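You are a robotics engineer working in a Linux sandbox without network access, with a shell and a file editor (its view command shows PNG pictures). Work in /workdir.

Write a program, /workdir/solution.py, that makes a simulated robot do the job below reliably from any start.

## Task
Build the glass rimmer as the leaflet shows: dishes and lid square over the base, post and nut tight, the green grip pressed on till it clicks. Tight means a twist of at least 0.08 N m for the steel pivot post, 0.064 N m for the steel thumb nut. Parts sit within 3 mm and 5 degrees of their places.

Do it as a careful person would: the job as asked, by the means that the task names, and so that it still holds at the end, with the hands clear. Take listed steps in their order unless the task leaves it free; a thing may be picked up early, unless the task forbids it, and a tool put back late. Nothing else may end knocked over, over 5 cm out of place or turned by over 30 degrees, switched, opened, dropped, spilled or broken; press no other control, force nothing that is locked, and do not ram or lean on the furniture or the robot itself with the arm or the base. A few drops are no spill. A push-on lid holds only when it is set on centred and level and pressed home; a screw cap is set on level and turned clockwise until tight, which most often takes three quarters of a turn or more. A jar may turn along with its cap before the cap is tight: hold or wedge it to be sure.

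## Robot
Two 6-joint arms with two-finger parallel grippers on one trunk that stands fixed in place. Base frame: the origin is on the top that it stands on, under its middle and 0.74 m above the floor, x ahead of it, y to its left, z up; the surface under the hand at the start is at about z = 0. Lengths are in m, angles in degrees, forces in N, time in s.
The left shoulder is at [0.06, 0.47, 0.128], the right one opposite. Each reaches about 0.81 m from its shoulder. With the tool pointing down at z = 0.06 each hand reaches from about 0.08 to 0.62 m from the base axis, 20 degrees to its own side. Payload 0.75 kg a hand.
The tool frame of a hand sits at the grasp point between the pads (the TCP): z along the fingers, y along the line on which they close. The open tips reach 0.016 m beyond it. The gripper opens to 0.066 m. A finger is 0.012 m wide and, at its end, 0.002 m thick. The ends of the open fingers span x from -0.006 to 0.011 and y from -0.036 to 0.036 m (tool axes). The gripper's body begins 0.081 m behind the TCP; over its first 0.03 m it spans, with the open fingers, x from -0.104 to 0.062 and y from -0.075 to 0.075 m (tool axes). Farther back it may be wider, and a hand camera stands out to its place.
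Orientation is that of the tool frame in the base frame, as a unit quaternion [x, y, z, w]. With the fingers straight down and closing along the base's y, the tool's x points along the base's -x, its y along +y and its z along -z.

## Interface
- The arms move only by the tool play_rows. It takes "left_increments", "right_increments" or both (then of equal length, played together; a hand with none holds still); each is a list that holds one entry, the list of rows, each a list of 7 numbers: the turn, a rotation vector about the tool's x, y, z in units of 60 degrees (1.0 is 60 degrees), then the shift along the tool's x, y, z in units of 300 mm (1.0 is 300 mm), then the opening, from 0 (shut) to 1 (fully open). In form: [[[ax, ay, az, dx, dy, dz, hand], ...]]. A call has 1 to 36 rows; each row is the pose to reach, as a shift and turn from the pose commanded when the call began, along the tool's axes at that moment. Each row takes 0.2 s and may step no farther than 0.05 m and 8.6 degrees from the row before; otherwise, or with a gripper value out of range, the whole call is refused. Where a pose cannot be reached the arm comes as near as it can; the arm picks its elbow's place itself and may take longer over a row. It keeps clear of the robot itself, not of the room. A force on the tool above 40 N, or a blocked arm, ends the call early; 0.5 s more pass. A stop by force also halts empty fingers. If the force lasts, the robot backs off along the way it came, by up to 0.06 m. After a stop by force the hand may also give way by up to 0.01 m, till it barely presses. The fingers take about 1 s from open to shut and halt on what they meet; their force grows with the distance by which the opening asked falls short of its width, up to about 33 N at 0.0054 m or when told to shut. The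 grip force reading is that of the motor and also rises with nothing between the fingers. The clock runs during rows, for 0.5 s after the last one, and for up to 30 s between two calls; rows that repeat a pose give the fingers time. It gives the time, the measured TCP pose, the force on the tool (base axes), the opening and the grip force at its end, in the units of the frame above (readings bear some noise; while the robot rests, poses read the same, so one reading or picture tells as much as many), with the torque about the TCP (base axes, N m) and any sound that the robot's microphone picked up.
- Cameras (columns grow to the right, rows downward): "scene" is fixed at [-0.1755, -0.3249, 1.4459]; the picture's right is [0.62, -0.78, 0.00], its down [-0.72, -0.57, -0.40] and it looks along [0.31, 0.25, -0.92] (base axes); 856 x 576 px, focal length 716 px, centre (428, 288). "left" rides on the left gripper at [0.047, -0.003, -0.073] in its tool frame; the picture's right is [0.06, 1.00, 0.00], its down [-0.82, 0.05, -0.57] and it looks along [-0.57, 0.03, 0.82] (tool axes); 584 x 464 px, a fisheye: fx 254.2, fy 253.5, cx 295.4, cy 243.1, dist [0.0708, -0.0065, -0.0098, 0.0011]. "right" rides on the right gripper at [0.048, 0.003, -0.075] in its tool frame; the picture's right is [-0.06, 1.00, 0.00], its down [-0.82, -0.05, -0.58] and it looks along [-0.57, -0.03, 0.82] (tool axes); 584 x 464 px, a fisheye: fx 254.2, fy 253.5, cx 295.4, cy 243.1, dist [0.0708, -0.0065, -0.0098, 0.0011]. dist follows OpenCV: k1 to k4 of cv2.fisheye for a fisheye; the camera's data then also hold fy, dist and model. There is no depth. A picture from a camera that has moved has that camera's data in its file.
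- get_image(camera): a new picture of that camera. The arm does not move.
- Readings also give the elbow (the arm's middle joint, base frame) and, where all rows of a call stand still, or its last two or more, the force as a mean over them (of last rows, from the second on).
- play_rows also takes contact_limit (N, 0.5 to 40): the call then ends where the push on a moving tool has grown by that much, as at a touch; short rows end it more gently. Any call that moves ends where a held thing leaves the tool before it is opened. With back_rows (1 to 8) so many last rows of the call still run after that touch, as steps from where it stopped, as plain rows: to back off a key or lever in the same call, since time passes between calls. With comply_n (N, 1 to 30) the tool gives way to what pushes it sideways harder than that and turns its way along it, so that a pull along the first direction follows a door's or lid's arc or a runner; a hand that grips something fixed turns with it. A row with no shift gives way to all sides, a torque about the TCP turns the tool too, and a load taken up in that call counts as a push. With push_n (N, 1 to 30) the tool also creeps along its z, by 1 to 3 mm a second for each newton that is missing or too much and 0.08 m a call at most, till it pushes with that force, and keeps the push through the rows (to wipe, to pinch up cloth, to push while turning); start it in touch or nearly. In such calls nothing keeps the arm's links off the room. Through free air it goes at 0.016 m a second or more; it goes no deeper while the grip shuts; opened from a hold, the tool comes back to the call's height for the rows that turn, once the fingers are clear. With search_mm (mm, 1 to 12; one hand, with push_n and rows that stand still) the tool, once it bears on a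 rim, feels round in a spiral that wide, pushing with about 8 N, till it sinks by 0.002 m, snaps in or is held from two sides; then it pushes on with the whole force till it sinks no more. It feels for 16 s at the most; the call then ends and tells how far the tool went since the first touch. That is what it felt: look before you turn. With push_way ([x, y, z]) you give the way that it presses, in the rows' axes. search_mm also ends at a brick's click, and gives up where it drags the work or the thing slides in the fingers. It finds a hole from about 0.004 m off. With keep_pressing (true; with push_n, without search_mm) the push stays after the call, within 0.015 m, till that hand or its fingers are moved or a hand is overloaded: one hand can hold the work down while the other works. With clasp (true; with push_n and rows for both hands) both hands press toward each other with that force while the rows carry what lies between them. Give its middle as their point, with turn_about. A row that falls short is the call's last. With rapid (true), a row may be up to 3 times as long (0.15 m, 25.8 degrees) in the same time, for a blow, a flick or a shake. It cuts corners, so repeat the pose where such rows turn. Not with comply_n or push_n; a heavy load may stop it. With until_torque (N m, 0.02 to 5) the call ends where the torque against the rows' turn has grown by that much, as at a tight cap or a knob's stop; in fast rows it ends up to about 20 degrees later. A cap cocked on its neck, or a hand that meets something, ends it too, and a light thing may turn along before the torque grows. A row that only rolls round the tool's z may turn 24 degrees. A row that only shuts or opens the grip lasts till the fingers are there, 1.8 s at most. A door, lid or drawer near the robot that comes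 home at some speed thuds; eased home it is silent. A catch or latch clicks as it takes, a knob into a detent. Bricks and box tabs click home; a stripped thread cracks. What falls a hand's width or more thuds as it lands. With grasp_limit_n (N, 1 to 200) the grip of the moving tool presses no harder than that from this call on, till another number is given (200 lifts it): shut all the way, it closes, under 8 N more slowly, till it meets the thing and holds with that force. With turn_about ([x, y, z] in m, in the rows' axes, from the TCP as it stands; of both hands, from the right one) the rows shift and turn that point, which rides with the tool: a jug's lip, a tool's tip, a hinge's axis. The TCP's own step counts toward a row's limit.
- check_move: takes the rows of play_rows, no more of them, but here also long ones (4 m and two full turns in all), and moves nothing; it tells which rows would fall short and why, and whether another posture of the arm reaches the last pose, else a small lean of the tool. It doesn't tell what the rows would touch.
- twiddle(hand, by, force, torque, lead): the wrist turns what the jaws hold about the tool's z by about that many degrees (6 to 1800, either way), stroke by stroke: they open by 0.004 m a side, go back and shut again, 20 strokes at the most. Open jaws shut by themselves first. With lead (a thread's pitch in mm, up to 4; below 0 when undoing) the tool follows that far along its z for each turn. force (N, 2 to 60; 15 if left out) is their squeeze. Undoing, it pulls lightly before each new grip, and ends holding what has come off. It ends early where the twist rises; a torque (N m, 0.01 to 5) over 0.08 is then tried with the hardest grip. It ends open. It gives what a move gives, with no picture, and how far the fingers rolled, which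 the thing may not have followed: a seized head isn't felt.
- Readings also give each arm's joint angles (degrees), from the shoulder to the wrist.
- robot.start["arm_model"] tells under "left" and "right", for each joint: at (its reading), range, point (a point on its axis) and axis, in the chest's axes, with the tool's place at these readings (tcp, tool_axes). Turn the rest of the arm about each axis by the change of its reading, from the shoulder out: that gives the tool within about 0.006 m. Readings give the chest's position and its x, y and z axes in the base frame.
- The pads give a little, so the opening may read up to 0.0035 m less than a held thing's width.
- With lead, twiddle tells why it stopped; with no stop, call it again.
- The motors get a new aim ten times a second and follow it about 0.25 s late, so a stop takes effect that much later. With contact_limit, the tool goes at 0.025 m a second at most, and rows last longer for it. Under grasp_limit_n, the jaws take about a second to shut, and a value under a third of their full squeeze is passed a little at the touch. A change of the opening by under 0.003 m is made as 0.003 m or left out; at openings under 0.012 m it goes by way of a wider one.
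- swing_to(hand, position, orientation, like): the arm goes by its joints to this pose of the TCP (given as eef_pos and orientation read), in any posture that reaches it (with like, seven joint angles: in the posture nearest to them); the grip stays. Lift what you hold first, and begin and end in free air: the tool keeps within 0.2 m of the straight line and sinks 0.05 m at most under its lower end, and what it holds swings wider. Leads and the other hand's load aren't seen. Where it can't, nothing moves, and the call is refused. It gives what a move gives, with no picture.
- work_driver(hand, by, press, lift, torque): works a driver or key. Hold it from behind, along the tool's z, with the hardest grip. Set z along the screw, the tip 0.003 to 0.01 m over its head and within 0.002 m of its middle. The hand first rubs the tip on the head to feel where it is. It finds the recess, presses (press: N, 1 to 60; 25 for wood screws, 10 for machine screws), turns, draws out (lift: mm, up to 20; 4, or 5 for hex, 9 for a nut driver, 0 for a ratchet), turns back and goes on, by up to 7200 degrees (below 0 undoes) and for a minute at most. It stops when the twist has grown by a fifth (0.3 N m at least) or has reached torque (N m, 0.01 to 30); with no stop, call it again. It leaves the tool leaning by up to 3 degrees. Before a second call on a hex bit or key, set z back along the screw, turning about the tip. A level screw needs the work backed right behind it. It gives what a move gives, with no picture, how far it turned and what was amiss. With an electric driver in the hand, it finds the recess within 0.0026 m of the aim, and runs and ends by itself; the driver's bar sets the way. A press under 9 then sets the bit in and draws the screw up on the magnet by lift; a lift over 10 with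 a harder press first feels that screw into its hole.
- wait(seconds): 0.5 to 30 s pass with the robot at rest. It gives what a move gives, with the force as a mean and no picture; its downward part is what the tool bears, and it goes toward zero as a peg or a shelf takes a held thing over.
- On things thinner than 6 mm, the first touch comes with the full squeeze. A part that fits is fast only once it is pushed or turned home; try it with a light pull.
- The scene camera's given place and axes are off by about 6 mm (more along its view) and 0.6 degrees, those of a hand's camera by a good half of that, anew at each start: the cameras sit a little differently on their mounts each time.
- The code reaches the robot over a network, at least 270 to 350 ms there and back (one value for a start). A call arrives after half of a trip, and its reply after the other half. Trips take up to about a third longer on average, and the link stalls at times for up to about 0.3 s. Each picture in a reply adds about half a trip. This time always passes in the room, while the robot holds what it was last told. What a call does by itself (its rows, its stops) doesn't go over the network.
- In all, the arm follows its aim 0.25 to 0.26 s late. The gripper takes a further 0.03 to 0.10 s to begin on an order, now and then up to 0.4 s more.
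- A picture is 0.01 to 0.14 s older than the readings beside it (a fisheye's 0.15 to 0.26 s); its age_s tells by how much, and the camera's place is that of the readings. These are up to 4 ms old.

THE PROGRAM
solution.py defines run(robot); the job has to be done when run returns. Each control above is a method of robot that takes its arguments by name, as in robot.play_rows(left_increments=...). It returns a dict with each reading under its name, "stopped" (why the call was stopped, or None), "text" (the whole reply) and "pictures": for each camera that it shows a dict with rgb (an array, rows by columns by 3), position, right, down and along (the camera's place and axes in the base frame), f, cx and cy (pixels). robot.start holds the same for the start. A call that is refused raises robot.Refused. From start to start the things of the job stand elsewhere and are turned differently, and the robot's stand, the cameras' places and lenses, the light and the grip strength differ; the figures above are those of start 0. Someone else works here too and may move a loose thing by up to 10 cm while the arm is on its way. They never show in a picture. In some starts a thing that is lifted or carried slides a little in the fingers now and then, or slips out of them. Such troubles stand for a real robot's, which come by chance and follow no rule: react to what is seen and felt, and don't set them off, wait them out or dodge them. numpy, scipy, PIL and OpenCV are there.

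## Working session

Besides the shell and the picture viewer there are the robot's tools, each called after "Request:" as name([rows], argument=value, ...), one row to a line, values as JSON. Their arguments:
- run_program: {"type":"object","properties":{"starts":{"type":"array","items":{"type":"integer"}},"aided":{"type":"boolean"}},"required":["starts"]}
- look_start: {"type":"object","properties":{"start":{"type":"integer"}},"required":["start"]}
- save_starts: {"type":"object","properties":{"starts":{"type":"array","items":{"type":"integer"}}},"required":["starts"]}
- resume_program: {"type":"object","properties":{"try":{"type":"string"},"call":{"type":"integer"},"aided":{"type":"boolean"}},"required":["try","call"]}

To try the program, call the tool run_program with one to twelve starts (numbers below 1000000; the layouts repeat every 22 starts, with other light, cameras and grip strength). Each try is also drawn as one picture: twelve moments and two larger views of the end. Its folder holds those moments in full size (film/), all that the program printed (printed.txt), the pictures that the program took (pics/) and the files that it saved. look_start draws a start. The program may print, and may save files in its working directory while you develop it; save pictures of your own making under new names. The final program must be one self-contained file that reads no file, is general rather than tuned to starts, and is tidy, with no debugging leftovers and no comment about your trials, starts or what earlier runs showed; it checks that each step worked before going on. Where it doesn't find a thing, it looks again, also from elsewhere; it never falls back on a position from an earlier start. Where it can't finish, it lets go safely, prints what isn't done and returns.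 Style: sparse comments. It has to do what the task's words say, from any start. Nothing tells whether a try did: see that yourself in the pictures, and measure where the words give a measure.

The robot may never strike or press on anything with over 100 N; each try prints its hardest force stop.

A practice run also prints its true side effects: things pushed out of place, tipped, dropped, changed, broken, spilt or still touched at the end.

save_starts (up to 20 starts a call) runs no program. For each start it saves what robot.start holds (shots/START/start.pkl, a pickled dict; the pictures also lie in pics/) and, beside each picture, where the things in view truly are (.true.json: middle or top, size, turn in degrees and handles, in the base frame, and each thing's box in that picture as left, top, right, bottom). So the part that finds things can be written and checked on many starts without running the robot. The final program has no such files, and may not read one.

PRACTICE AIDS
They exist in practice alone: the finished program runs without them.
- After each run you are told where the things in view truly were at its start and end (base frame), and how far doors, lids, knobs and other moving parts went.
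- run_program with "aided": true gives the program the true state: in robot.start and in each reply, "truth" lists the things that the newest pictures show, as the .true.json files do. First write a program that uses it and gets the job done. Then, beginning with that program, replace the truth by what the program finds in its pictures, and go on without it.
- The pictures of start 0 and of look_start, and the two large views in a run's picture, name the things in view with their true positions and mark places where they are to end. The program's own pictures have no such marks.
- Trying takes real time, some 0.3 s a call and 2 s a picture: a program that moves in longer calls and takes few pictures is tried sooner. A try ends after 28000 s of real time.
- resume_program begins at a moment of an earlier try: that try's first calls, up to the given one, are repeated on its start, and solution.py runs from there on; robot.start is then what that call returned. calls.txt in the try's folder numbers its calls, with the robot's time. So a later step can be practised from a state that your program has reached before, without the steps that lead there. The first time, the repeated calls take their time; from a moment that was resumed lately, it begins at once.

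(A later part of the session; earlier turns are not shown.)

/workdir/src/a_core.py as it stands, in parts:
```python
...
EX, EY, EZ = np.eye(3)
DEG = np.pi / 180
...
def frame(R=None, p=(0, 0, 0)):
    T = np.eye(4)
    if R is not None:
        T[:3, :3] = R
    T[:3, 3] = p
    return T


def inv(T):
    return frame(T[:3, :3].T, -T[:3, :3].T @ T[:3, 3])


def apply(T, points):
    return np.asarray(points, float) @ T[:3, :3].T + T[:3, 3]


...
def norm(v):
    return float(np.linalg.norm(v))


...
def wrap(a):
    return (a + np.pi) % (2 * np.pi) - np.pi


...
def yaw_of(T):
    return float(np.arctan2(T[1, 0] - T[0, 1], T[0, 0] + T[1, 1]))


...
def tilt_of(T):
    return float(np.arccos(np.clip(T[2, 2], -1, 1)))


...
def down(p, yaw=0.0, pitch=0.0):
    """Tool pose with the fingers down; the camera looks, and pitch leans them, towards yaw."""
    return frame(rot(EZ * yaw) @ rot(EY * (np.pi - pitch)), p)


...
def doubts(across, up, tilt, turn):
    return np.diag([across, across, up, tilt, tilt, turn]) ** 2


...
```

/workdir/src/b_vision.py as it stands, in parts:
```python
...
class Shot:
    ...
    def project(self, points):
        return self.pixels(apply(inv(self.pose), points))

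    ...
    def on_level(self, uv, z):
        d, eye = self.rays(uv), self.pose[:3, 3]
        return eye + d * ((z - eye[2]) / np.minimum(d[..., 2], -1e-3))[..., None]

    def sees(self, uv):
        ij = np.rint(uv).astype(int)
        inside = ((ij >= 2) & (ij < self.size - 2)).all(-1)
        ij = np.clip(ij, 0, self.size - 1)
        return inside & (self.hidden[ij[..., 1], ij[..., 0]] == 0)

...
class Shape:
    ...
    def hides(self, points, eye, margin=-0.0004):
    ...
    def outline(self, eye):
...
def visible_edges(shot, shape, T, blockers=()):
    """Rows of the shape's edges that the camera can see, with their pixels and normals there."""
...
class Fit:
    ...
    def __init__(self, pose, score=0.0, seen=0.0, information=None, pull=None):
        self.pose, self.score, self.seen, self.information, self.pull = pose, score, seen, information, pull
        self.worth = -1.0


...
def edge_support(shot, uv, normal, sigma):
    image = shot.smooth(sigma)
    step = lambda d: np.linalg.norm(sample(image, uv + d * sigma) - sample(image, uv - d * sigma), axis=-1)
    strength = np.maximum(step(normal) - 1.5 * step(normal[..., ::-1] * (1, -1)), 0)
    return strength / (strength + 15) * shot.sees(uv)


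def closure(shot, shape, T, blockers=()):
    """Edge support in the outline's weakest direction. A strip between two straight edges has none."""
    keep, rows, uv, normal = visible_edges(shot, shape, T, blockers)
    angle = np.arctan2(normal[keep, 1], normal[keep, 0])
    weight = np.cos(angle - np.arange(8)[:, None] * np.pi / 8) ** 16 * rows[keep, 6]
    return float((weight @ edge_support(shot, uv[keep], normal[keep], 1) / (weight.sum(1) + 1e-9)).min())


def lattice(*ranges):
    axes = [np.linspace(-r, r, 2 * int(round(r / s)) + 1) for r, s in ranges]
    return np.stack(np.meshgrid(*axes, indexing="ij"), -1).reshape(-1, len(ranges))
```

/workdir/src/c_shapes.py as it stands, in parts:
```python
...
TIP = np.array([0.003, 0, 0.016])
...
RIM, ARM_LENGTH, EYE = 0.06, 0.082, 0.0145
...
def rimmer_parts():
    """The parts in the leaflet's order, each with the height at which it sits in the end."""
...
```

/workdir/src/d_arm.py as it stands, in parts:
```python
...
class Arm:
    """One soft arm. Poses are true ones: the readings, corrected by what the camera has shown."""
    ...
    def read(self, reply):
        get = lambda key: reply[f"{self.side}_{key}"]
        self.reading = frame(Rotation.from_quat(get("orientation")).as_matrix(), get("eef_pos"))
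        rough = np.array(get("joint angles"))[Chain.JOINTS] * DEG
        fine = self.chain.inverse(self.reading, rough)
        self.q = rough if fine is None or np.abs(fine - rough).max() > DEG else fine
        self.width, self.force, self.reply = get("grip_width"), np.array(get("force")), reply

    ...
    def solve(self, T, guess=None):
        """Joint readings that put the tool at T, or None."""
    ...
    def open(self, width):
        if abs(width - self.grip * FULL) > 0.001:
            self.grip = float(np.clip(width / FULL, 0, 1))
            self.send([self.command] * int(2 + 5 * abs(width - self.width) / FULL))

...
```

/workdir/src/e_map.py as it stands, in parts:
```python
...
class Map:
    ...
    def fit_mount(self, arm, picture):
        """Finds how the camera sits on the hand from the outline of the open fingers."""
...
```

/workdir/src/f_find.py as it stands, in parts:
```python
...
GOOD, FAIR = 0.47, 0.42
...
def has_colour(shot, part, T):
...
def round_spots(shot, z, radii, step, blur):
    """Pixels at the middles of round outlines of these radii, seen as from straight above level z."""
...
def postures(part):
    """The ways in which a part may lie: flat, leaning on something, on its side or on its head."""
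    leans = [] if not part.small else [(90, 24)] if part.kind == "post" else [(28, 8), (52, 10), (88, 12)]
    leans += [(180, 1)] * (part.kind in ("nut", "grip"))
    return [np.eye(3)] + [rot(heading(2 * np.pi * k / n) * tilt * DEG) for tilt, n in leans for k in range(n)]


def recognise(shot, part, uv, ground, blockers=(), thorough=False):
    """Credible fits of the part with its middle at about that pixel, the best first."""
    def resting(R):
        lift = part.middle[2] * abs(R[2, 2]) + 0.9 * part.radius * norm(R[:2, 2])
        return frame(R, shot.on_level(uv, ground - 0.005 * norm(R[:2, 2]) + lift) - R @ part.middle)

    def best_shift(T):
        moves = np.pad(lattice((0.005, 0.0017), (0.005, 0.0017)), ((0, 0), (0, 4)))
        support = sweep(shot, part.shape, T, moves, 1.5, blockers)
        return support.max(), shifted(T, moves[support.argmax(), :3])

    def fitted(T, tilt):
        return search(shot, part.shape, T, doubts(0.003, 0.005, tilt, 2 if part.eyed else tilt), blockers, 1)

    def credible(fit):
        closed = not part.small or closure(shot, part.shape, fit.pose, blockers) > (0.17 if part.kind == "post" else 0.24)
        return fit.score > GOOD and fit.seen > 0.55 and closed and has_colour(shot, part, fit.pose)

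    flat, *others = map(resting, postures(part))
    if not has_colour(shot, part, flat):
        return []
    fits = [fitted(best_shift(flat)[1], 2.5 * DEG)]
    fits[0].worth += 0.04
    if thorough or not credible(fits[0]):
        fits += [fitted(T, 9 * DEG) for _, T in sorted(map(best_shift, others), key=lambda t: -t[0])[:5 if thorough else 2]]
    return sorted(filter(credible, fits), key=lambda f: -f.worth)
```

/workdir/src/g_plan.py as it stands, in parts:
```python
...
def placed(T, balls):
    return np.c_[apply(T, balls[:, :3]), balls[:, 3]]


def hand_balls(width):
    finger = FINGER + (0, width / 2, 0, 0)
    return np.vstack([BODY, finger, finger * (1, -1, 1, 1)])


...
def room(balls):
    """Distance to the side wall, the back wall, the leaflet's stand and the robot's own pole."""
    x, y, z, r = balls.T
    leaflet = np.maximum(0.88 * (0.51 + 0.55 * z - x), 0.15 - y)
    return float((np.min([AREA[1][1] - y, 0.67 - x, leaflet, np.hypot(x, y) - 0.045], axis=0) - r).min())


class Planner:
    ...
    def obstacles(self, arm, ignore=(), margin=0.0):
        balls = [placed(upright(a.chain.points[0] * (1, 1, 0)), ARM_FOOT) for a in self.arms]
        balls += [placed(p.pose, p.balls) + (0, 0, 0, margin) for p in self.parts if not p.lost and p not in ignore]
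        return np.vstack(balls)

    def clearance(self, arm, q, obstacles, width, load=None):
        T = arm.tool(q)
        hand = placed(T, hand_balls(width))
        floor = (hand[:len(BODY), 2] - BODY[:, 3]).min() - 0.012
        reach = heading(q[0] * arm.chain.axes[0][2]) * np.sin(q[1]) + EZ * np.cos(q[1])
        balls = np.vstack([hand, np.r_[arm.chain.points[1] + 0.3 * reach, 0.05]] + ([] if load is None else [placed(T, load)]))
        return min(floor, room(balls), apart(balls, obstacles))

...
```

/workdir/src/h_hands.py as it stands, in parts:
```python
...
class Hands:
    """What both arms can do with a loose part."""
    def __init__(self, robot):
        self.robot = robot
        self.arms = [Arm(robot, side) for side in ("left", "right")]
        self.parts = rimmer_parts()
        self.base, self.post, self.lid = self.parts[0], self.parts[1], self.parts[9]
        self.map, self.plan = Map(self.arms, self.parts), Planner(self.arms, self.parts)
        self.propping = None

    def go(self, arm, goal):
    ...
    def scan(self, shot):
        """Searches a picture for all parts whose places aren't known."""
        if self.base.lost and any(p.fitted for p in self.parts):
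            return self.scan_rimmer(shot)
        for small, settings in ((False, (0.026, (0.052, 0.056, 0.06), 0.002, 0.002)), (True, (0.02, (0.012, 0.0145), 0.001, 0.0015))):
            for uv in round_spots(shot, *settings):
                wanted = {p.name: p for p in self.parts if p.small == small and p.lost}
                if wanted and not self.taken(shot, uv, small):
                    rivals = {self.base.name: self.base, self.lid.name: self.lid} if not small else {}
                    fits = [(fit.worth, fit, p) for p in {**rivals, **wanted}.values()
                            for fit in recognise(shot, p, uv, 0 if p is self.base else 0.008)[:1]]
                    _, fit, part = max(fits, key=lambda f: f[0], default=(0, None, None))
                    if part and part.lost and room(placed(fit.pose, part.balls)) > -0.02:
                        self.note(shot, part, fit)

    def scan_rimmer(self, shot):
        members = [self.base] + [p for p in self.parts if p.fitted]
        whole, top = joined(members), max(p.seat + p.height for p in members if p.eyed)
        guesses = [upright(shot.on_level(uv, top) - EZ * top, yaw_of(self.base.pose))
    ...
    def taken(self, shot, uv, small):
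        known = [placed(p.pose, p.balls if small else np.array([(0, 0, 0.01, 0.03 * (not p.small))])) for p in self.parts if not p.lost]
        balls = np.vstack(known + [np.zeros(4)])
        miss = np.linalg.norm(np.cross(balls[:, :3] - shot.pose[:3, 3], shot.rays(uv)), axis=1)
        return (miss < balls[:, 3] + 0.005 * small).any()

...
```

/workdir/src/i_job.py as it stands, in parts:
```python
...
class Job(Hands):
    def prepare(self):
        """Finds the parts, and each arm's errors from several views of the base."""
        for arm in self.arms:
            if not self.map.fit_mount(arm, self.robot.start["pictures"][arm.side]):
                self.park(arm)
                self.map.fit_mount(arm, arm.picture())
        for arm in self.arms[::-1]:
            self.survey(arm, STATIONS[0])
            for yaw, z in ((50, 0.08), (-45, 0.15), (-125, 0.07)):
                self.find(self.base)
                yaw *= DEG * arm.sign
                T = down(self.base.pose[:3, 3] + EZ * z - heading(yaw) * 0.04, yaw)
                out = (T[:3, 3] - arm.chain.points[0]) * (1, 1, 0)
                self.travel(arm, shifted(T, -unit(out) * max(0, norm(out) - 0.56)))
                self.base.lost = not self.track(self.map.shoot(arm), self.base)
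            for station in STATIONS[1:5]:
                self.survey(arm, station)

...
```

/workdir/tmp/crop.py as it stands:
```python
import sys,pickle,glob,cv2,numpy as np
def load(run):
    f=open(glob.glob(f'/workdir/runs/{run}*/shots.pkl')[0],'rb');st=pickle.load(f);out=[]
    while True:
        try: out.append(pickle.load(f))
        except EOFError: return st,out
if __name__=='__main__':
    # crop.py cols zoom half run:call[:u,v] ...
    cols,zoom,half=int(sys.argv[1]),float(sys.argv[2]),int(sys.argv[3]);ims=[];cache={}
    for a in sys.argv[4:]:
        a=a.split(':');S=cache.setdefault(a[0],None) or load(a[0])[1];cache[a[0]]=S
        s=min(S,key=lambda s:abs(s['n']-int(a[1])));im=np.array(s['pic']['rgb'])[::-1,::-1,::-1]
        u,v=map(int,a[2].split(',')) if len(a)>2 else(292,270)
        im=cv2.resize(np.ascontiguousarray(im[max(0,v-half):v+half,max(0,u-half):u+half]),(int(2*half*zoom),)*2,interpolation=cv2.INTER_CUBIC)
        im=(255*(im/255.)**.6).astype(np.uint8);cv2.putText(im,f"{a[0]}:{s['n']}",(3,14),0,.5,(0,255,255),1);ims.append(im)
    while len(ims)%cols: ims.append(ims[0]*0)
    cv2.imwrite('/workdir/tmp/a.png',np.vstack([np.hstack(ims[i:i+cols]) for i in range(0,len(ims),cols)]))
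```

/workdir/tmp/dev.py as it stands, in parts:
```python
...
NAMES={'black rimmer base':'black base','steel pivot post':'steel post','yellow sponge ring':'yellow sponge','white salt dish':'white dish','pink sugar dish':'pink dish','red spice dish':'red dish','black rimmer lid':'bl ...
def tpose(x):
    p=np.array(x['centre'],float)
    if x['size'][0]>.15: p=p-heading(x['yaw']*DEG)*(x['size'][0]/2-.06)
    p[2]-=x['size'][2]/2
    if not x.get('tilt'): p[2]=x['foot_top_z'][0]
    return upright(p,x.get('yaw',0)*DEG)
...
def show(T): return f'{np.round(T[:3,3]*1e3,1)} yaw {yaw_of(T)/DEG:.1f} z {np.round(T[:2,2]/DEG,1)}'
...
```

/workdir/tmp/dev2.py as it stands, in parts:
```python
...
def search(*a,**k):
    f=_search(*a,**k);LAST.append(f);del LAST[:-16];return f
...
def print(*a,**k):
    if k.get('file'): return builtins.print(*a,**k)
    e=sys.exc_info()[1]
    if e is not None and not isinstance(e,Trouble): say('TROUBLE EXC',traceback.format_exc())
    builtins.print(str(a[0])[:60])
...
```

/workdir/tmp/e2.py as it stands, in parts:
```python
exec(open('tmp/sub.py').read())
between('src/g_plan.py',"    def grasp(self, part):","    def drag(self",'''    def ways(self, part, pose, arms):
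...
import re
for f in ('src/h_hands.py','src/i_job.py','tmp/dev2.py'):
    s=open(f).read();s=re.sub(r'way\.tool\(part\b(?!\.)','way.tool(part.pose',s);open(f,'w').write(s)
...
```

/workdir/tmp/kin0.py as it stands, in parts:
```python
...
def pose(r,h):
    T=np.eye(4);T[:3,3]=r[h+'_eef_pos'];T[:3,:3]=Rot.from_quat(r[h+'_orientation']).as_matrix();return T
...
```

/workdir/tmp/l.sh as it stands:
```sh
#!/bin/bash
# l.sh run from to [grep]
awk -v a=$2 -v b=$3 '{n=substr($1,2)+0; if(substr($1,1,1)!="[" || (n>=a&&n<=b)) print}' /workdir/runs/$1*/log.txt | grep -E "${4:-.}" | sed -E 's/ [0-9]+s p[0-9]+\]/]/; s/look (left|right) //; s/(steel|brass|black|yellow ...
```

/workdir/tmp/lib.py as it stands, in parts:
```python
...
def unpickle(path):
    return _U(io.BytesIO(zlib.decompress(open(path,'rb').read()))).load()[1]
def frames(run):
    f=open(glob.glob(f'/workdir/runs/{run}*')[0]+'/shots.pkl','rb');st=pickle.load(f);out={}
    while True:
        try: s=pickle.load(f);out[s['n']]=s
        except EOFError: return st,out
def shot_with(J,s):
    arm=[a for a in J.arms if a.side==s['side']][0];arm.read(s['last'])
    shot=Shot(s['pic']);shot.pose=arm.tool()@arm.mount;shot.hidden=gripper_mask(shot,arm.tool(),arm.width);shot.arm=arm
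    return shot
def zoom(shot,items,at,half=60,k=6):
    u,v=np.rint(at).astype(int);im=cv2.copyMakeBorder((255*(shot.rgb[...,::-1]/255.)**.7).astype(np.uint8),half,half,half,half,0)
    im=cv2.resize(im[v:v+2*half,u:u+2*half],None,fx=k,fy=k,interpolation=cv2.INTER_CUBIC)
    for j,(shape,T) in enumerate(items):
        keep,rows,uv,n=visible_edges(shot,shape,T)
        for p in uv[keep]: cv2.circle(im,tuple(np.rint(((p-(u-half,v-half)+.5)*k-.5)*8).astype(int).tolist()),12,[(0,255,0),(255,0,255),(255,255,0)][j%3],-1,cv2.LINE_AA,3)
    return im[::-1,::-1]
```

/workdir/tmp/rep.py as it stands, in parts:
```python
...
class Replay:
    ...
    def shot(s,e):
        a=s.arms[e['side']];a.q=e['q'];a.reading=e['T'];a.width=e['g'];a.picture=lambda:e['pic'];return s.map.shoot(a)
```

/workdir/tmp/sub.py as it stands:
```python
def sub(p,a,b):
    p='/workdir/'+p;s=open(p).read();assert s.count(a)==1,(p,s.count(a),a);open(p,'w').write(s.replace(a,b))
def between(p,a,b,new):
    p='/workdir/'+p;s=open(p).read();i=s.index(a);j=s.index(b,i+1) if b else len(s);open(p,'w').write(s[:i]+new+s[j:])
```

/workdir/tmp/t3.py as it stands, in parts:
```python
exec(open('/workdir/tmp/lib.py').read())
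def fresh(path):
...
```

```bash
cd /workdir && echo == 57; W=170 tmp/l.sh 038_start57 0 40 | head -40; echo == 54;  W=170 tmp/l.sh 038_start54 40 130 'TROUBLE|FIT|LOST|see base|NOTE base|TAKE' | head -20; echo == 51; W=170 tmp/l.sh 038_start51 240 340 'TROUBLE|FIT|TAKE|see|NOTE|FIX' | head -24
```

```text
== 57
[0] SURVEY right ((0.27, 0.06, 0.18), 0)
[5] NOTE lid 0.70 [283 48 4.] err [-97.1 275 -5.2] yaw 14.3 3/0
[5] NOTE spacer 0.63 [342 256 3.] err [10.7 -3.9 -6.3]
[5] NOTE nut 0.59 [281 184 2.] err [10.7 -1.3 -7.8]
[5] NOTE spacer 0.49 [201 171 7.] err [12.7 -18 0.9] 0/36
[5] NOTE spacer 0.66 [371 191 11.] err [10.2 -2.6 -0.5] 48/0
[5] SURVEY left ((0.27, 0.06, 0.18), 0)
[8] see lid 0.49 s1.00 d [-7.2 6.7 -2.3] err [-103.3 284.3 -5.4] yaw 13.9 
[8] SURVEY right ((0.27, 0.06, 0.18), 0)
[11] see lid 0.69 s0.62 d [-1.1 0.1 -0.3] err [-104.4 284.3 -5.7] yaw 13.8 2/0 
[11] SURVEY left ((0.24, 0.08, 0.18), -120)
[14] see lid 0.45/0.43 s1.00 d [-0.9 -1.3 0.1] err [-105.3 283 -5.6] yaw 14.8 
[14] SURVEY right ((0.24, 0.08, 0.18), -120)
[17] see lid 0.40/0.38 s0.73 MISS d [0 0 0.] err [-105.3 283 -5.6] yaw 14.8 
[17] SURVEY left ((0.42, 0.08, 0.18), -20)
[20] see lid 0.23/0.27 s0.58 MISS d [0 0 0.] err [-105.3 283 -5.6] yaw 14.8 
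[20] SURVEY right ((0.42, 0.08, 0.18), -20)
[23] see lid 0.34/0.34 s0.84 MISS d [0 0 0.] err [-105.3 283 -5.6] yaw 14.8 
[23] SURVEY left ((0.26, 0.2, 0.18), 160)
[27] see lid 0.50 s0.81 d [-0.3 3.1 -0.2] err [-105.6 286.2 -5.8] yaw 13.8 
[27] NOTE pink dish 0.61 [422 420 21.] err [-4 16.9 11.9] yaw 1.8 2/0
[27] SURVEY right ((0.26, 0.2, 0.18), 160)
[32] NOTE white dish 0.62 [150 -286 5.] err [0.5 8 -0.2] yaw -1.5 5/4
[32] NOTE grip 0.65 [357 -459 7.] err [-2.3 -3.8 -2.4]
[32] NOTE post 0.51 [304 -428 11.] err [-3.5 4.8 2 ]
[32] SURVEY left ((0.36, 0.28, 0.18), -100)
[36] see pink dish 0.65 s0.64 d [10.8 -9 0.3] err [6.5 7.9 12.1] yaw 0.9 
[36] SURVEY right ((0.36, 0.28, 0.18), -100)
[39] SURVEY left ((0.38, 0.3, 0.18), 20)
 File "solution.py", line 1985, in run
 main(TAP,job)
 ~~~~^^^^^^^^^
 File "solution.py", line 2075, in main
 J.build();J.attempt(J.recover);say('BUILT',tskews());print('built')
 ~~~~~~~^^
 File "solution.py", line 1915, in build
 self.attempt(self.prepare)
 ~~~~~~~~~~~~^^^^^^^^^^^^^^
 File "solution.py", line 1911, in attempt
 raise Trouble("a step failed again and again")
== 54
[46] LOST [] [array([-0.1, -0.2, -0.9, 0.5, 1.8, -0.7]), array([0.4, -0.4, -0.2, -0.8, 0.2, -0.4])]
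[46] FIT base cpu 18
[50] TAKE left base STAGE yaw -3 lean 0 [61 27 91 -0 61 59.]
[67] FIT post cpu 25
[71] TAKE right post direct yaw 133 lean 0 [11 -10 129 1 62 -121.]
[88] TROUBLE no way to hold the base ['build', 'attempt', 'fit', 'fit_post', 'prop_base', 'prop', 'cheapest']
[101] FIT post cpu 30
[107] TAKE right post direct yaw 178 lean 0 [49 36 64 1 80 -128.]
[122] TROUBLE no way to hold the base ['build', 'attempt', 'fit', 'fit_post', 'prop_base', 'prop', 'cheapest']
== 51
[240] see base 0.53 s0.57 d [0.3 -0.6 0 ] err [2.8 -0.7 0 ] yaw -0.2 
[242] FIX post [-3.7 -0.2 2.7] TRUE [198 -8 13.] yaw 42.0 0 base [279 1 0.] yaw -174.0 0
[243] see base 0.42/0.43 s0.77 43 47 d [-1.3 -0.9 0 ] err [2.6 -1.9 0 ] yaw -0.7 
[262] see base 0.57 s0.86 62 57 d [-0.8 0.2 0 ] err [1.8 -1.8 0 ] yaw -0.3 
[264] see base 0.57 s0.85 62 54 d [0.1 0.1 0 ] err [1.9 -1.6 0.1] yaw -0.2 
[282] see base 0.55 s0.87 61 53 d [-2.6 -0.4 0 ] err [2.3 -1 0.1] yaw -0.1 
[291] see base 0.55 s0.87 61 52 d [-0.1 0.2 0 ] err [2.2 -0.8 0.1] yaw -0.0 
[306] see base 0.55 s0.86 62 52 d [-0.2 0 0 ] err [2.1 -1.2 0.1] yaw -0.6 
[325] see base 0.53 s0.86 56 53 d [-0.1 -0.6 -0 ] err [1.9 -1.8 0.1] yaw -1.2 
[338] see base 0.53 s0.87 59 54 d [-1.7 -0.2 0 ] err [2.2 -0.6 0.1] yaw -0.0 
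```

```bash
cd /workdir && cat tmp/m.py; ls runs/038_start57/*.jpg | head -4; python tmp/m.py 038_start57 2 0.6 5 11
```

```text
import sys,cv2,numpy as np,glob
# m.py run cols scale [crop x0,y0,x1,y1] names...
run,cols,sc=sys.argv[1],int(sys.argv[2]),float(sys.argv[3]);a=sys.argv[4:]
crop=None
if a and ',' in a[0]: crop=[int(v) for v in a[0].split(',')];a=a[1:]
d=glob.glob(f'/workdir/runs/{run}*')[0]
fs=sorted(glob.glob(d+'/o*.jpg'))
if a: fs=[f for n in a for f in fs if int(f.split('/')[-1][1:5])==int(n)]
ims=[]
for f in fs:
    im=cv2.imread(f)
    if crop: im=im[crop[1]:crop[3],crop[0]:crop[2]]
    im=cv2.resize(im,None,fx=sc,fy=sc,interpolation=cv2.INTER_AREA)
    cv2.putText(im,f.split('/')[-1][1:-4],(3,14),0,.5,(0,255,255),1);ims.append(im)
while len(ims)%cols: ims.append(ims[0]*0)
cv2.imwrite('/workdir/tmp/a.png',np.vstack([np.hstack(ims[i:i+cols]) for i in range(0,len(ims),cols)]))
runs/038_start57/o0005_right.jpg
runs/038_start57/o0008_left.jpg
runs/038_start57/o0011_right.jpg
runs/038_start57/o0014_left.jpg
```

View /workdir/tmp/a.png

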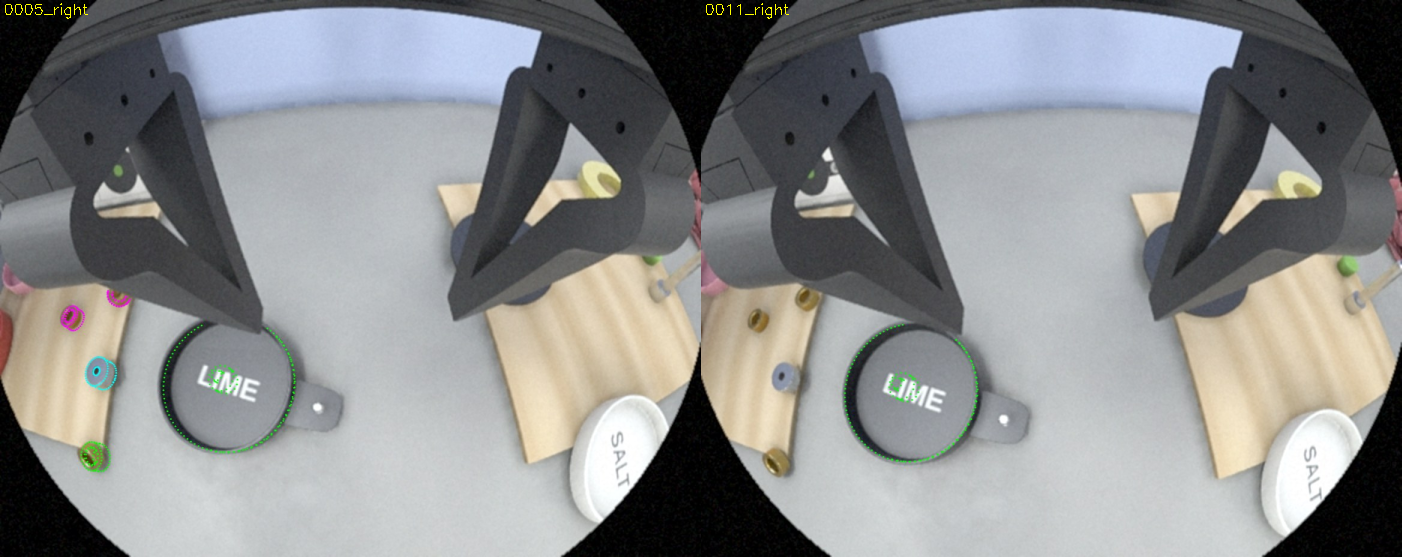

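```bash
cd /workdir && W=150 tmp/l.sh 038_start60 0 2000 'nut|FIT|FIX spacer' | head -32; cat >> tmp/lib.py <<'E'
def fresh(path):
    J=unpickle(glob.glob('/workdir/runs/'+path+'*')[0] if not os.path.exists(path) else path)
    for p,f in zip(J.parts,rimmer_parts()):
        for k,v in vars(f).items():
            if k not in('pose','hold','lost','fitted','done'): setattr(p,k,v)
    return J
Arm.may_go=lambda s,T:True
E
cat > tmp/t4.py <<'E'
exec(open('/workdir/tmp/lib.py').read())
st,F=frames('038_start60');J=fresh('038_start60/ck_nut')
c=np.array([0.185, 0.208, 0.013]);ims=[]
for n in F:
    s=shot_with(J,F[n]);uv=s.project(c)
    if s.sees(uv) and norm(c-s.pose[:3,3])<.3 and (n<60 or n>560) and len(ims)<8:
        im=zoom(s,[],uv,40,4).copy();cv2.putText(im,str(n),(3,14),0,.5,(0,0,255),1);ims.append(im)
        sp=round_spots(s,0.02,(0.012, 0.0145), 0.001, 0.0015);d=[norm(a-uv) for a in sp]
        k=np.argmin(d);nut=J.parts[10]
        print(n,round(norm(c-s.pose[:3,3]),2),'spot',k,round(d[k]),'taken',J.taken(s,sp[k],True),[(round(f.score,2),round(tilt_of(f.pose)/DEG)) for f in recognise(s,nut,sp[k],.008)],[(round(f.score,2),round(tilt_of(f.pose)/DEG)) for f in recognise(s,nut,sp[k],.008,(),True)])
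cv2.imwrite('tmp/a.png',np.vstack([np.hstack(ims[:4]),np.hstack(ims[4:8])]))
E
python tmp/t4.py
```

```text
[19] NOTE nut 0.75 [196 -24 10.] err [16.9 -226.9 0.1] 68/49
[47] FIT base cpu 15
[76] FIT post cpu 22
[313] FIT sponge cpu 31
[341] FIT white dish cpu 33
[381] FIT spacer cpu 37
[421] FIT pink dish cpu 41
[454] FIT spacer cpu 45
[493] FIT red dish cpu 48
[532] FIT spacer cpu 52
[579] FIT lid cpu 59
[624] == checkpoint nut
[624] FIT nut cpu 64
[627] INSPECT nut
[669] TROUBLE the nut is nowhere to be seen ['_run_module_as_main', '_run_code', 'build', 'attempt', 'fit', 'inspect', 'find']
[670] == checkpoint nut
[670] FIT nut cpu 83
[672] INSPECT nut
[711] TROUBLE the nut is nowhere to be seen ['_run_module_as_main', '_run_code', 'build', 'attempt', 'fit', 'inspect', 'find']
[712] == checkpoint nut
[712] FIT nut cpu 101
[714] INSPECT nut
[718] NOTE nut 0.63 [469 -200 12.] err [290.1 -407.6 4.8] 43/48
[756] TROUBLE the nut is nowhere to be seen ['_run_module_as_main', '_run_code', 'build', 'attempt', 'fit', 'inspect', 'find']
[757] == checkpoint nut
[757] FIT nut cpu 125
[757] INSPECT nut
[789] TROUBLE the nut is nowhere to be seen ['_run_module_as_main', '_run_code', 'build', 'attempt', 'fit', 'inspect', 'find']
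[790] == checkpoint nut
[790] FIT nut cpu 142
[790] INSPECT nut
[822] TROUBLE the nut is nowhere to be seen ['_run_module_as_main', '_run_code', 'build', 'attempt', 'fit', 'inspect', 'find']
32 0.28 spot 8 2 taken False [] []
36 0.27 spot 7 7 taken False [] []
47 0.27 spot 10 4 taken False [] []
51 0.27 spot 5 1 taken False [(np.float64(0.63), 51), (np.float64(0.59), 51)] [(np.float64(0.63), 51), (np.float64(0.59), 51), (np.float64(0.58), 50)]
572 0.29 spot 5 2 taken False [] []
575 0.28 spot 1 10 taken False [] []
578 0.28 spot 1 11 taken False [] []
603 0.3 spot 4 1 taken False [(np.float64(0.62), 50)] [(np.float64(0.62), 50), (np.float64(0.59), 50)]
```

View /workdir/tmp/a.png

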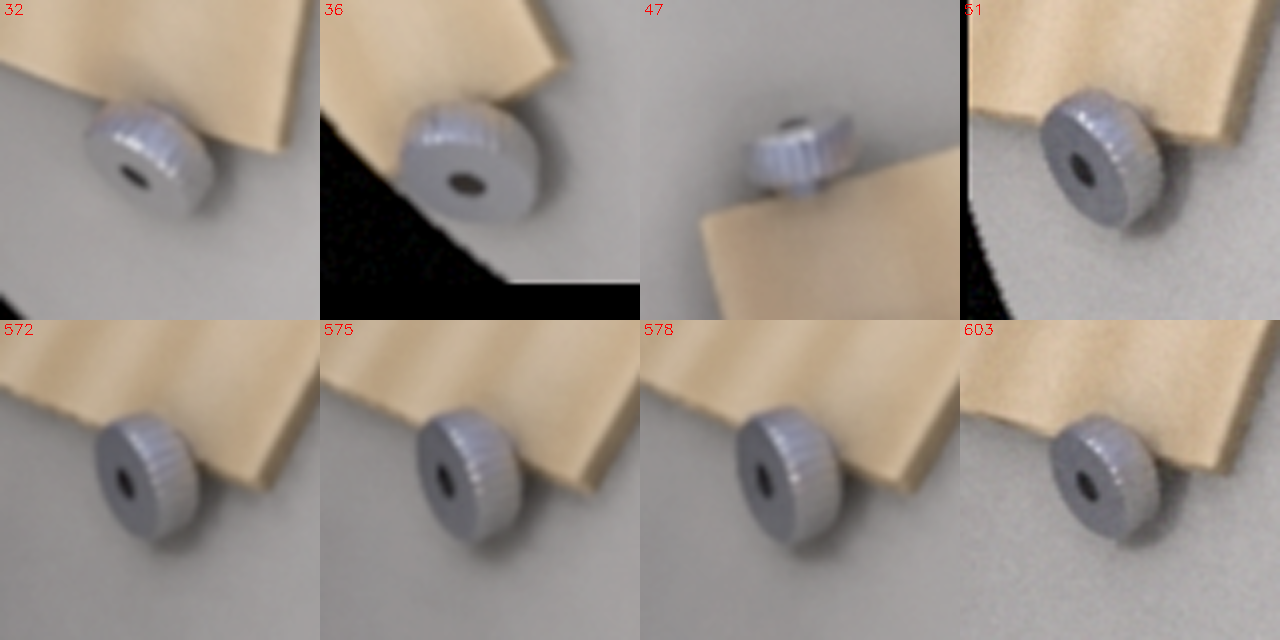

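```bash
cd /workdir && cat > tmp/t4.py <<'E'
exec(open('/workdir/tmp/lib.py').read())
st,F=frames('038_start60');J=fresh('038_start60/ck_nut_624')
c=np.array([0.185, 0.208, 0.013]);nut=J.parts[10]
s=shot_with(J,F[51]);T=recognise(s,nut,s.project(c),.008,(),True)[0].pose;print(show(T))
for n in F:
    s=shot_with(J,F[n]);uv=s.project(c)
    if s.sees(uv) and norm(c-s.pose[:3,3])<.4 and (n<60 or 624<n<712):
        sp=round_spots(s,0.02,(0.012, 0.0145), 0.001, 0.0015);d=[norm(a-uv) for a in sp];k=np.argmin(d)
        f=search(s,nut.shape,T,doubts(.004,.003,3*DEG,3*DEG))
        print(n,s.arm.side[0],round(norm(c-s.pose[:3,3]),2),'spot',k,round(d[k]),f'score {f.score:.2f} seen {f.seen:.2f} clos {closure(s,nut.shape,f.pose):.2f}',has_colour(s,nut,f.pose),len(recognise(s,nut,sp[k],.008)),len(recognise(s,nut,sp[k],.008,(),True)))
E
python tmp/t4.py; sed -n 1,40p tmp/d4.py
```

```text
[192.3 206.7   9.7] yaw -7.9 z [-44.5   2.6]
16 r 0.33 spot 6 91 score 0.50 seen 1.00 clos 0.06 True 0 0
32 l 0.29 spot 8 2 score 0.45 seen 1.00 clos 0.12 True 0 0
36 l 0.27 spot 8 8 score 0.44 seen 0.49 clos 0.20 True 0 0
44 l 0.34 spot 7 4 score 0.49 seen 1.00 clos 0.04 True 0 0
47 l 0.27 spot 11 3 score 0.49 seen 1.00 clos 0.00 True 0 0
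51 r 0.27 spot 5 1 score 0.64 seen 1.00 clos 0.35 True 1 3
627 r 0.31 spot 3 2 score 0.58 seen 1.00 clos 0.33 True 2 3
635 l 0.29 spot 4 6 score 0.44 seen 1.00 clos 0.13 True 0 0
637 l 0.27 spot 1 7 score 0.47 seen 1.00 clos 0.19 True 0 0
649 l 0.27 spot 7 4 score 0.50 seen 1.00 clos 0.02 True 0 0
669 l 0.34 spot 2 4 score 0.49 seen 1.00 clos 0.04 True 0 0
672 r 0.31 spot 2 1 score 0.61 seen 1.00 clos 0.31 True 2 3
679 l 0.29 spot 6 6 score 0.44 seen 1.00 clos 0.11 True 0 0
681 l 0.26 spot 1 6 score 0.47 seen 1.00 clos 0.18 True 0 0
692 l 0.27 spot 7 4 score 0.43 seen 1.00 clos 0.05 True 0 0
711 l 0.34 spot 3 4 score 0.43 seen 1.00 clos 0.04 True 0 0
import pickle,numpy as np,cv2
R=pickle.load(open('tmp/dC.pkl','rb'));rows=[]
for n in sorted({r['name'] for r in R}):
    G=[r for r in R if r['name']==n and r['ok'] and r['rank']<9 and r['d']<.03];B=[r for r in R if r['name']==n and not r['ok'] and not r['leaf'] and not r['inbig'] and r['d']>.02]
    for key,f in(('ori',lambda r:r['ori']),):
        print(n,key,'true',np.percentile([f(r) for r in G],[10,25,50,90]).round(2),'false',len(B),np.sort([f(r) for r in B])[::-1][[0,1,2,4,8,16] if len(B)>16 else slice(None)].round(2),'flat',np.sort([f(r) for r in B if r['tilt']<10])[::-1][:4].round(2))
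    B.sort(key=lambda r:-r['ori']);ims=[cv2.resize(r['im'][...,::-1],(100,100)) for r in B[:10]];ims+=[np.zeros((100,100,3),np.uint8)]*(10-len(ims));rows.append(np.hstack(ims))
    print('    ',[(*np.round(r['pose'][:2,3],2).tolist(),r['rank']) for r in B[:10]])
cv2.imwrite('tmp/a.png',np.vstack(rows))
```

```bash
cd /workdir && cat > tmp/t5.py <<'E'
exec(open('/workdir/tmp/lib.py').read())
np.set_printoptions(precision=3)
def why(J,arm,T,ob,w):
    q=arm.solve(T)
    if q is None: return 'noIK'
    hand=placed(T,hand_balls(w));D=cdist(hand[:,:3],ob[:,:3])-hand[:,3:]-ob[:,3];i,j=np.unravel_index(D.argmin(),D.shape)
    return f'{np.round(q/DEG)} clr {J.plan.clearance(arm,q,ob,w):.4f} apart {D.min():.4f} ball {i} ob {ob[j]}'
J=fresh('038_start54/ck_post_101');arm=J.arms[0];base=J.base;print(show(base.pose),[(p.name,np.round(p.pose[:3,3],2)) for p in J.parts if abs(p.pose[1,3])<.2])
ob=J.plan.obstacles(arm,[base,J.post])
for turn, lean in product(np.arange(5) * 15, (35, 30)):
    T = down(apply(base.pose, (-0.007, 0, 0.007)), yaw_of(base.pose) + np.pi + turn * DEG * arm.sign, -lean * DEG)@ frame(None, -TIP)
    print(turn,lean,why(J,arm,T,ob,0))
J=fresh('038_start51/ck_sponge');print([(p.name,np.round(p.pose[:3,3],3)) for p in J.parts if abs(p.pose[1,3])<.2])
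E
python tmp/t5.py; W=170 tmp/l.sh 038_start54 0 50 'NOTE' ; W=170 tmp/l.sh 038_start51 0 50 'NOTE'
```

```text
[281.6  -1.6  -0. ] yaw 178.1 z [0. 0.] [('black base', array([ 0.28, -0.  , -0.  ])), ('steel post', array([ 0.4 , -0.08,  0.  ])), ('brass spacer', array([0.29, 0.19, 0.01])), ('steel nut', array([ 0.27, -0.  ,  0.01]))]
0 35 [ 54.  63.  33.  27. 104.  55.] clr -0.0074 apart -0.0074 ball 9 ob [0.28  0.002 0.014 0.015]
0 30 [55. 58. 41. 23. 98. 54.] clr -0.0077 apart -0.0077 ball 9 ob [0.28  0.002 0.014 0.015]
15 35 [52. 53. 53. 31. 89. 61.] clr -0.0080 apart -0.0080 ball 9 ob [0.28  0.002 0.014 0.015]
15 30 [53. 50. 56. 27. 86. 63.] clr -0.0083 apart -0.0083 ball 9 ob [0.28  0.002 0.014 0.015]
30 35 [51. 45. 67. 34. 76. 69.] clr -0.0087 apart -0.0087 ball 9 ob [0.28  0.002 0.014 0.015]
30 30 [52. 44. 68. 30. 74. 71.] clr -0.0090 apart -0.0090 ball 9 ob [0.28  0.002 0.014 0.015]
45 35 [51. 39. 80. 38. 64. 76.] clr -0.0094 apart -0.0094 ball 9 ob [0.28  0.002 0.014 0.015]
45 30 [52. 38. 79. 33. 63. 81.] clr -0.0097 apart -0.0097 ball 9 ob [0.28  0.002 0.014 0.015]
60 35 [51. 33. 90. 42. 51. 85.] clr -0.0102 apart -0.0102 ball 9 ob [0.28  0.002 0.014 0.015]
60 30 [53. 33. 88. 35. 52. 91.] clr -0.0104 apart -0.0104 ball 9 ob [0.28  0.002 0.014 0.015]
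[('black base', array([ 0.277, -0.012,  0.   ])), ('steel post', array([ 0.195, -0.009,  0.007])), ('yellow sponge', array([ 0.398, -0.084,  0.001])), ('steel nut', array([ 0.288, -0.022,  0.021]))]
[4] NOTE base 0.63 [275 14 -0.] err [-1.6 4.6 -0 ] yaw -1.7
[4] NOTE spacer 0.71 [293 199 8.] err [2.1 12.9 -0.6]
[4] NOTE spacer 0.70 [239 250 9.] err [1.2 16.8 -0.1]
[4] NOTE spacer 0.73 [300 277 12.] err [3.3 12.9 2.6]
[4] NOTE nut 0.54 [428 -161 6.] err [44.9 -382.2 -3.4]
[20] NOTE lid 0.77 [476 -239 12.] err [0.1 1.9 3 ] yaw -1.2
[20] NOTE sponge 0.70 [507 -420 7.] err [-1.5 1.3 -1.6]
[20] NOTE post 0.55 [322 -419 9.] err [-1.1 3.1 0.1]
[22] NOTE grip 0.63 [182 -448 4.] err [-3.1 4.5 0.5] 0/88
[22] NOTE nut 0.47 [109 -200 6.] err [-273.6 -420.7 -3.8]
[25] NOTE white dish 0.61 [103 -282 3.] err [-2.9 1.2 3.2] yaw -0.9
[25] NOTE nut 0.66 [272 -3 14.] err [-103.3 -220.2 -4.3] 90/0
[31] NOTE red dish 0.60 [265 398 20.] err [-5.3 -5.5 11.2] yaw 0.8 3/0
[39] NOTE pink dish 0.49 [411 364 12.] err [-4.2 0.1 2.9] yaw -79.8
[50] NOTE base 0.72 [275 9 0.] err [-0.9 -0.2 0 ] yaw -0.1
[5] NOTE base 0.56 [278 -39 -0.] err [-0.6 -24.3 -0 ] yaw -4.3
[5] NOTE white dish 0.68 [209 -273 33.] err [-22.9 -22.1 24.4] yaw -4.9 4/0
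[5] NOTE spacer 0.57 [316 282 7.] err [25.1 -33 -1.6]
[5] NOTE spacer 0.61 [390 192 7.] err [19.6 -33.5 -2.1]
[5] NOTE spacer 0.59 [210 198 17.] err [20 -25.1 6.3] 43/0
[18] NOTE lid 0.67 [392 -276 17.] err [0.2 -8.9 7.9] yaw -1.8 2/0
[20] NOTE sponge 0.67 [508 -472 12.] err [-1.3 -14.9 2.8]
[20] NOTE grip 0.66 [359 -419 11.] err [-2.3 -12.7 2.2]
[20] NOTE post 0.49 [322 -454 14.] err [-3.6 -9.6 6 ]
[25] NOTE nut 0.63 [295 -26 21.] err [-164.4 -274.6 3.3] 90/0
[44] NOTE red dish 0.58 [253 454 8.] err [-1 1.8 -1.5] yaw 0.2
[44] NOTE pink dish 0.64 [407 434 9.] err [-0.1 1.7 0.5] yaw 0.0
```

```bash
cd /workdir
cat > tmp/t6.py <<'E'
exec(open('/workdir/tmp/lib.py').read())
for run,ns in (('038_start44',(429,)),('038_start48',(510,519)),('038_start53',(775,)),('038_start47',(809,863))):
    st,F=frames(run)
    for n in ns:
        m=max(k for k in F if k<=n);L=F[m]['last'];print(run,n,m,F[m]['side'],L[F[m]['side']+'_joint angles'],L[F[m]['side']+'_eef_pos'])
E
python tmp/t6.py; grep -E '^(42[4-9]) ' runs/038_start44/poses.txt | cut -c1-130;  grep -E '^(50[7-9]|510) ' runs/038_start48/poses.txt | cut -c1-130
cat > tmp/t7.py <<'E'
exec(open('/workdir/tmp/lib.py').read())
out=[]
for run in sys.argv[2:]:
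    st,F=frames(run);J=fresh(run+'/ck_base' if glob.glob(f'runs/{run}/ck_base*') else '038_start54/ck_base')
    if not glob.glob(f'runs/{run}/ck_base*'):
        class R: start=st
        J=Job(R)
        for a in J.arms: J.map.fit_mount(a,st['pictures'][a.side])
    for n in [k for k in F if k<60]:
        s=shot_with(J,F[n])
        spots=round_spots(s,0.026, (0.052, 0.056, 0.06), 0.002, 0.002)
        for x in F[n]['truth']:
            name=NAMES.get(x['name'],'')
            if not name or name.split()[1] not in('base','lid','dish'): continue
            T=tpose(x);uv=s.project(T[:3,3]+EZ*.015);d=[norm(s.on_level(a,.02)-s.on_level(uv,.02)) for a in spots]
            if not d or min(d)>.04: continue
            for p in J.parts:
                if p.eyed and (p.name==name or p.colour=='black'==name.split()[0]):
                    for f in recognise(s,p,spots[np.argmin(d)],0 if p is J.base else .008)[:1]:
                        keep,rows,u,nn=visible_edges(s,p.shape,f.pose);lug=(rows[:,0]>RIM+.008)
                        free=lug&~p.shape.hides(rows[:,:3],apply(inv(f.pose),s.pose[:3,3]))
                        k=keep&lug;sup=edge_support(s,u[k],nn[k],1).mean() if k.any() else 0
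                        out.append((run,n,name,p.name,f.score,abs(wrap(yaw_of(f.pose)-yaw_of(T)))/DEG,k.sum()/max(1,free.sum()),k.sum(),sup))
pickle.dump(out,open(sys.argv[1],'wb'))
E
(python tmp/t7.py tmp/lugA.pkl 038_start44 038_start48 038_start53 038_start54 035_start14 & python tmp/t7.py tmp/lugB.pkl 038_start57 038_start60 038_start47 038_start51 035_start18; wait); python - <<'E'
import pickle,numpy as np
R=pickle.load(open('/workdir/tmp/lugA.pkl','rb'))+pickle.load(open('/workdir/tmp/lugB.pkl','rb'))
for n in sorted({r[3] for r in R}):
    G=[r for r in R if r[3]==n==r[2] and r[5]<12];B=[r for r in R if r[3]==n and not(r[2]==n and r[5]<12)]
    print(n,len(G),'score',np.percentile([r[4] for r in G],[5,50,95]).round(2),'share',np.percentile([r[6] for r in G],[5,25,50]).round(2),'sup',np.percentile([r[8] for r in G if r[6]>.5],[0,5,25,50]).round(2))
    print('   bad',len(B),[(r[2][6:9],round(r[4],2),round(r[5]),round(float(r[6]),1),round(float(r[8]),2)) for r in sorted(B,key=lambda r:-r[8]*(r[6]>.5))[:9]].__repr__().replace('np.float64',''))
E
```

```text
038_start44 429 426 right [51.7, 63.3, 0.0, 19.1, -2.6, 98.3, -13.6] [0.433, -0.0129, 0.0498]
038_start48 510 510 left [3.7, -13.4, 0.0, 138.1, -0.4, 54.6, -93.0] [0.2968, 0.4557, 0.0628]
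038_start48 519 516 left [53.9, 65.5, 0.0, 14.9, -0.2, 98.9, -160.6] [0.4112, -0.0113, 0.0483]
038_start53 775 775 left [74.4, 24.9, 0.0, 75.1, -1.0, 79.4, -173.4] [0.1916, 0.0107, 0.1231]
038_start47 809 809 left [72.4, 22.7, 0.0, 77.9, 1.9, 80.3, -174.2] [0.1932, 0.0273, 0.1264]
038_start47 863 842 left [72.0, 19.9, 0.0, 82.2, 1.8, 78.4, 149.9] [0.1933, 0.0406, 0.1271]
424 r 24 [ 318.9 -300.7  207.6] z [-0.6 -0.1] cmd [-0.1  0.4  1.4] dq [0.28, 0.0, 0.35, -0.28, -0.19, -105.43] lead [0.44, 0.07, -
425 r 19 [432.3  -7.3  52.7] z [0.6 0.4] cmd [-3.2 -0.7 -6. ] dq [18.22, 72.08, -85.47, -0.42, 12.06, 18.09] lead [0.27, -0.72, 2.
427 r 10 [432.5  -7.2  25.6] z [0.5 0. ] cmd [-2.1  0.6 -1.7] dq [0.04, -1.02, 7.26, -0.09, -5.93, 0.22] lead [0.23, -1.2, 2.7, -0
428 r 7 [433.3  -6.3  25.5] z [0.9 0.4] cmd [ 1.1 -3.4 -2.9] dq [0.03, -0.67, 1.33, -0.1, -1.26, 0.0] lead [-0.3, -0.54, 1.62, 0.0
429 r 3 [432.8  -7.2  24.5] z [0.6 0.1] cmd [ 1.6 -2.5 -1.9] dq [-0.03, 0.42, -0.64, 0.04, 0.69, -0.05] lead [-0.27, -0.96, 2.27, 
507 l 4 [294.5 454.5  31.2] z [ 0.4 -0. ] cmd [-1.8  4.2 -0.6] dq [-0.08, 0.24, -0.05, 0.12, 0.22, -0.17] lead [-0.26, -0.07, 0.23
509 l 8 [293.2 455.8  62.8] z [0.2 0. ] cmd [5.1 2.9 3.6] dq [-0.25, -4.83, -2.93, -0.06, 8.0, -0.25] lead [-0.01, -0.24, -0.59, -
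black base 115 score [0.51 0.61 0.71] share [0.3  0.93 1.  ] sup [0.24 0.4  0.51 0.57]
   bad 36 [('bas', (0.55), 47, 1.0, 0.56), ('bas', (0.48), 135, 1.0, 0.5), ('lid', (0.48), 145, 1.0, 0.48), ('lid', (0.47), 141, 1.0, 0.42), ('lid', (0.5), 174, 1.0, 0.4), ('lid', (0.5), 3, 1.0, 0.38), ('lid', (0.48), 179, 1.0, 0.37), ('lid', (0.48), 148, 1.0, 0.36), ('lid', (0.49), 15, 1.0, 0.35)]
black lid 31 score [0.63 0.71 0.75] share [1. 1. 1.] sup [0.42 0.46 0.49 0.54]
   bad 75 [('bas', (0.53), 4, 1.0, 0.34), ('bas', (0.52), 4, 1.0, 0.34), ('bas', (0.53), 20, 1.0, 0.32), ('bas', (0.5), 3, 1.0, 0.29), ('bas', (0.54), 3, 1.0, 0.28), ('bas', (0.53), 8, 0.7, 0.27), ('bas', (0.51), 1, 1.0, 0.26), ('bas', (0.49), 3, 1.0, 0.25), ('bas', (0.5), 0, 1.0, 0.25)]
pink dish 30 score [0.51 0.64 0.72] share [1. 1. 1.] sup [0.54 0.55 0.57 0.64]
   bad 2 [('ish', (0.54), 69, 1.0, 0.12), ('ish', (0.5), 81, 1.0, 0.08)]
red dish 36 score [0.57 0.62 0.69] share [0.87 1.   1.  ] sup [0.39 0.44 0.55 0.58]
   bad 0 []
white dish 30 score [0.61 0.69 0.75] share [0.48 0.93 1.  ] sup [0.54 0.57 0.59 0.63]
   bad 2 [('dis', (0.52), 35, 1.0, 0.1), ('dis', (0.47), 59, 1.0, 0.07)]
```

```bash
cd /workdir && cat > tmp/e3.py <<'E'
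exec(open('tmp/sub.py').read())
# sure fits
sub('src/b_vision.py',"        self.worth = -1.0\n","        self.worth, self.sure = -1.0, False\n")
sub('src/b_vision.py',"def lattice(",'''def lug_support(shot, shape, T):
    """Edge support on the lug or ring that stands out from a round part. A hidden one has none."""
    keep, rows, uv, normal = visible_edges(shot, shape, T)
    lug = (rows[:, 0] > 0.068) & ~shape.hides(rows[:, :3], apply(inv(T), shot.pose[:3, 3]))
    return float(edge_support(shot, uv[keep & lug], normal[keep & lug], 1).sum() / max((keep & lug).sum(), 0.6 * lug.sum(), 1))


def lattice(''')
between('src/f_find.py',"    def fitted(T, tilt):","XXXX" and None,'''    def fitted(T, tilt):
        fit = search(shot, part.shape, T, doubts(0.003, 0.005, tilt, 2 if part.eyed else tilt), blockers, 1)
        if part.small:
            fit.sure = closure(shot, part.shape, fit.pose, blockers) > (0.17 if part.kind == "post" else 0.24)
        else:
            fit.sure = not part.eyed or lug_support(shot, part.shape, fit.pose) > (0.37 if part.kind == "lid" else 0.3)
        fit.sure &= fit.score > GOOD
        fit.worth += 0.15 * fit.sure
        return fit

    flat, *others = map(resting, postures(part))
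    if not has_colour(shot, part, flat):
        return []
    fits = [fitted(best_shift(flat)[1], 2.5 * DEG)]
    fits[0].worth += 0.04
    if thorough or not fits[0].sure:
        fits += [fitted(T, 9 * DEG) for _, T in sorted(map(best_shift, others), key=lambda t: -t[0])[:5 if thorough else 2]]
    return sorted([f for f in fits if f.score > FAIR and f.seen > 0.55 and has_colour(shot, part, f.pose)], key=lambda f: -f.worth)
''')
sub('src/f_find.py','"""Credible fits of the part with its middle at about that pixel, the best first."""','"""Fits of the part with its middle at about that pixel, the best first. Sure ones show its whole outline."""')
sub('src/h_hands.py',"""                    if part and part.lost and room(placed(fit.pose, part.balls)) > -0.02:
                        self.note(shot, part, fit)
""","""                    if part and part.lost and room(placed(fit.pose, part.balls)) > -0.02:
                        if fit.sure or part.kind == "dish" and fit.score > GOOD:
                            self.note(shot, part, fit)
                        else:
                            self.hints.append((part.name, fit.pose))
""")
sub('src/h_hands.py',"        self.propping = None\n","        self.propping, self.hints, self.followed, self.rounds = None, [], [], 0\n")
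open('tmp/t8.py','w').write('''
exec(open('/workdir/tmp/lib.py').read())
st,F=frames('038_start60');J=fresh('038_start60/ck_nut_624');nut=J.parts[10];H=[]
J.hints=[]
def note(s,shot,p,fit): print('SURE',n,p.name,np.round(fit.pose[:3,3]*1e3),round(fit.score,2))
Hands.note=note
for n in F:
    if 627<n<670:
        nut.lost=True;s=shot_with(J,F[n]);J.scan(s)
P=np.array([apply(T,nut.middle) for _,T in J.hints]);v=(cdist(P,P)<.018).sum(1)
print(len(P));print(np.c_[P*1e3,v][np.argsort(-v)][:25].round().astype(int).tolist())
''')
E
python tmp/e3.py && python tmp/t8.py
```

```text
52
[[468, -205, 18, 5], [479, -198, 14, 4], [491, -270, 14, 3], [474, -195, 18, 3], [483, -214, 20, 3], [493, -374, 20, 3], [115, -369, 20, 2], [514, 232, 17, 2], [509, 289, 2, 2], [509, 226, 3, 2], [107, -374, 21, 2], [508, 339, 3, 2], [185, 208, 12, 2], [494, -368, 24, 2], [183, 208, 13, 2], [455, -199, 16, 2], [487, -282, 19, 2], [226, -479, 18, 2], [502, -463, 17, 2], [168, -484, 20, 2], [512, 284, 1, 2], [506, -461, 14, 2], [482, 461, 19, 2], [490, 450, 28, 2], [500, -387, 15, 2]]
```

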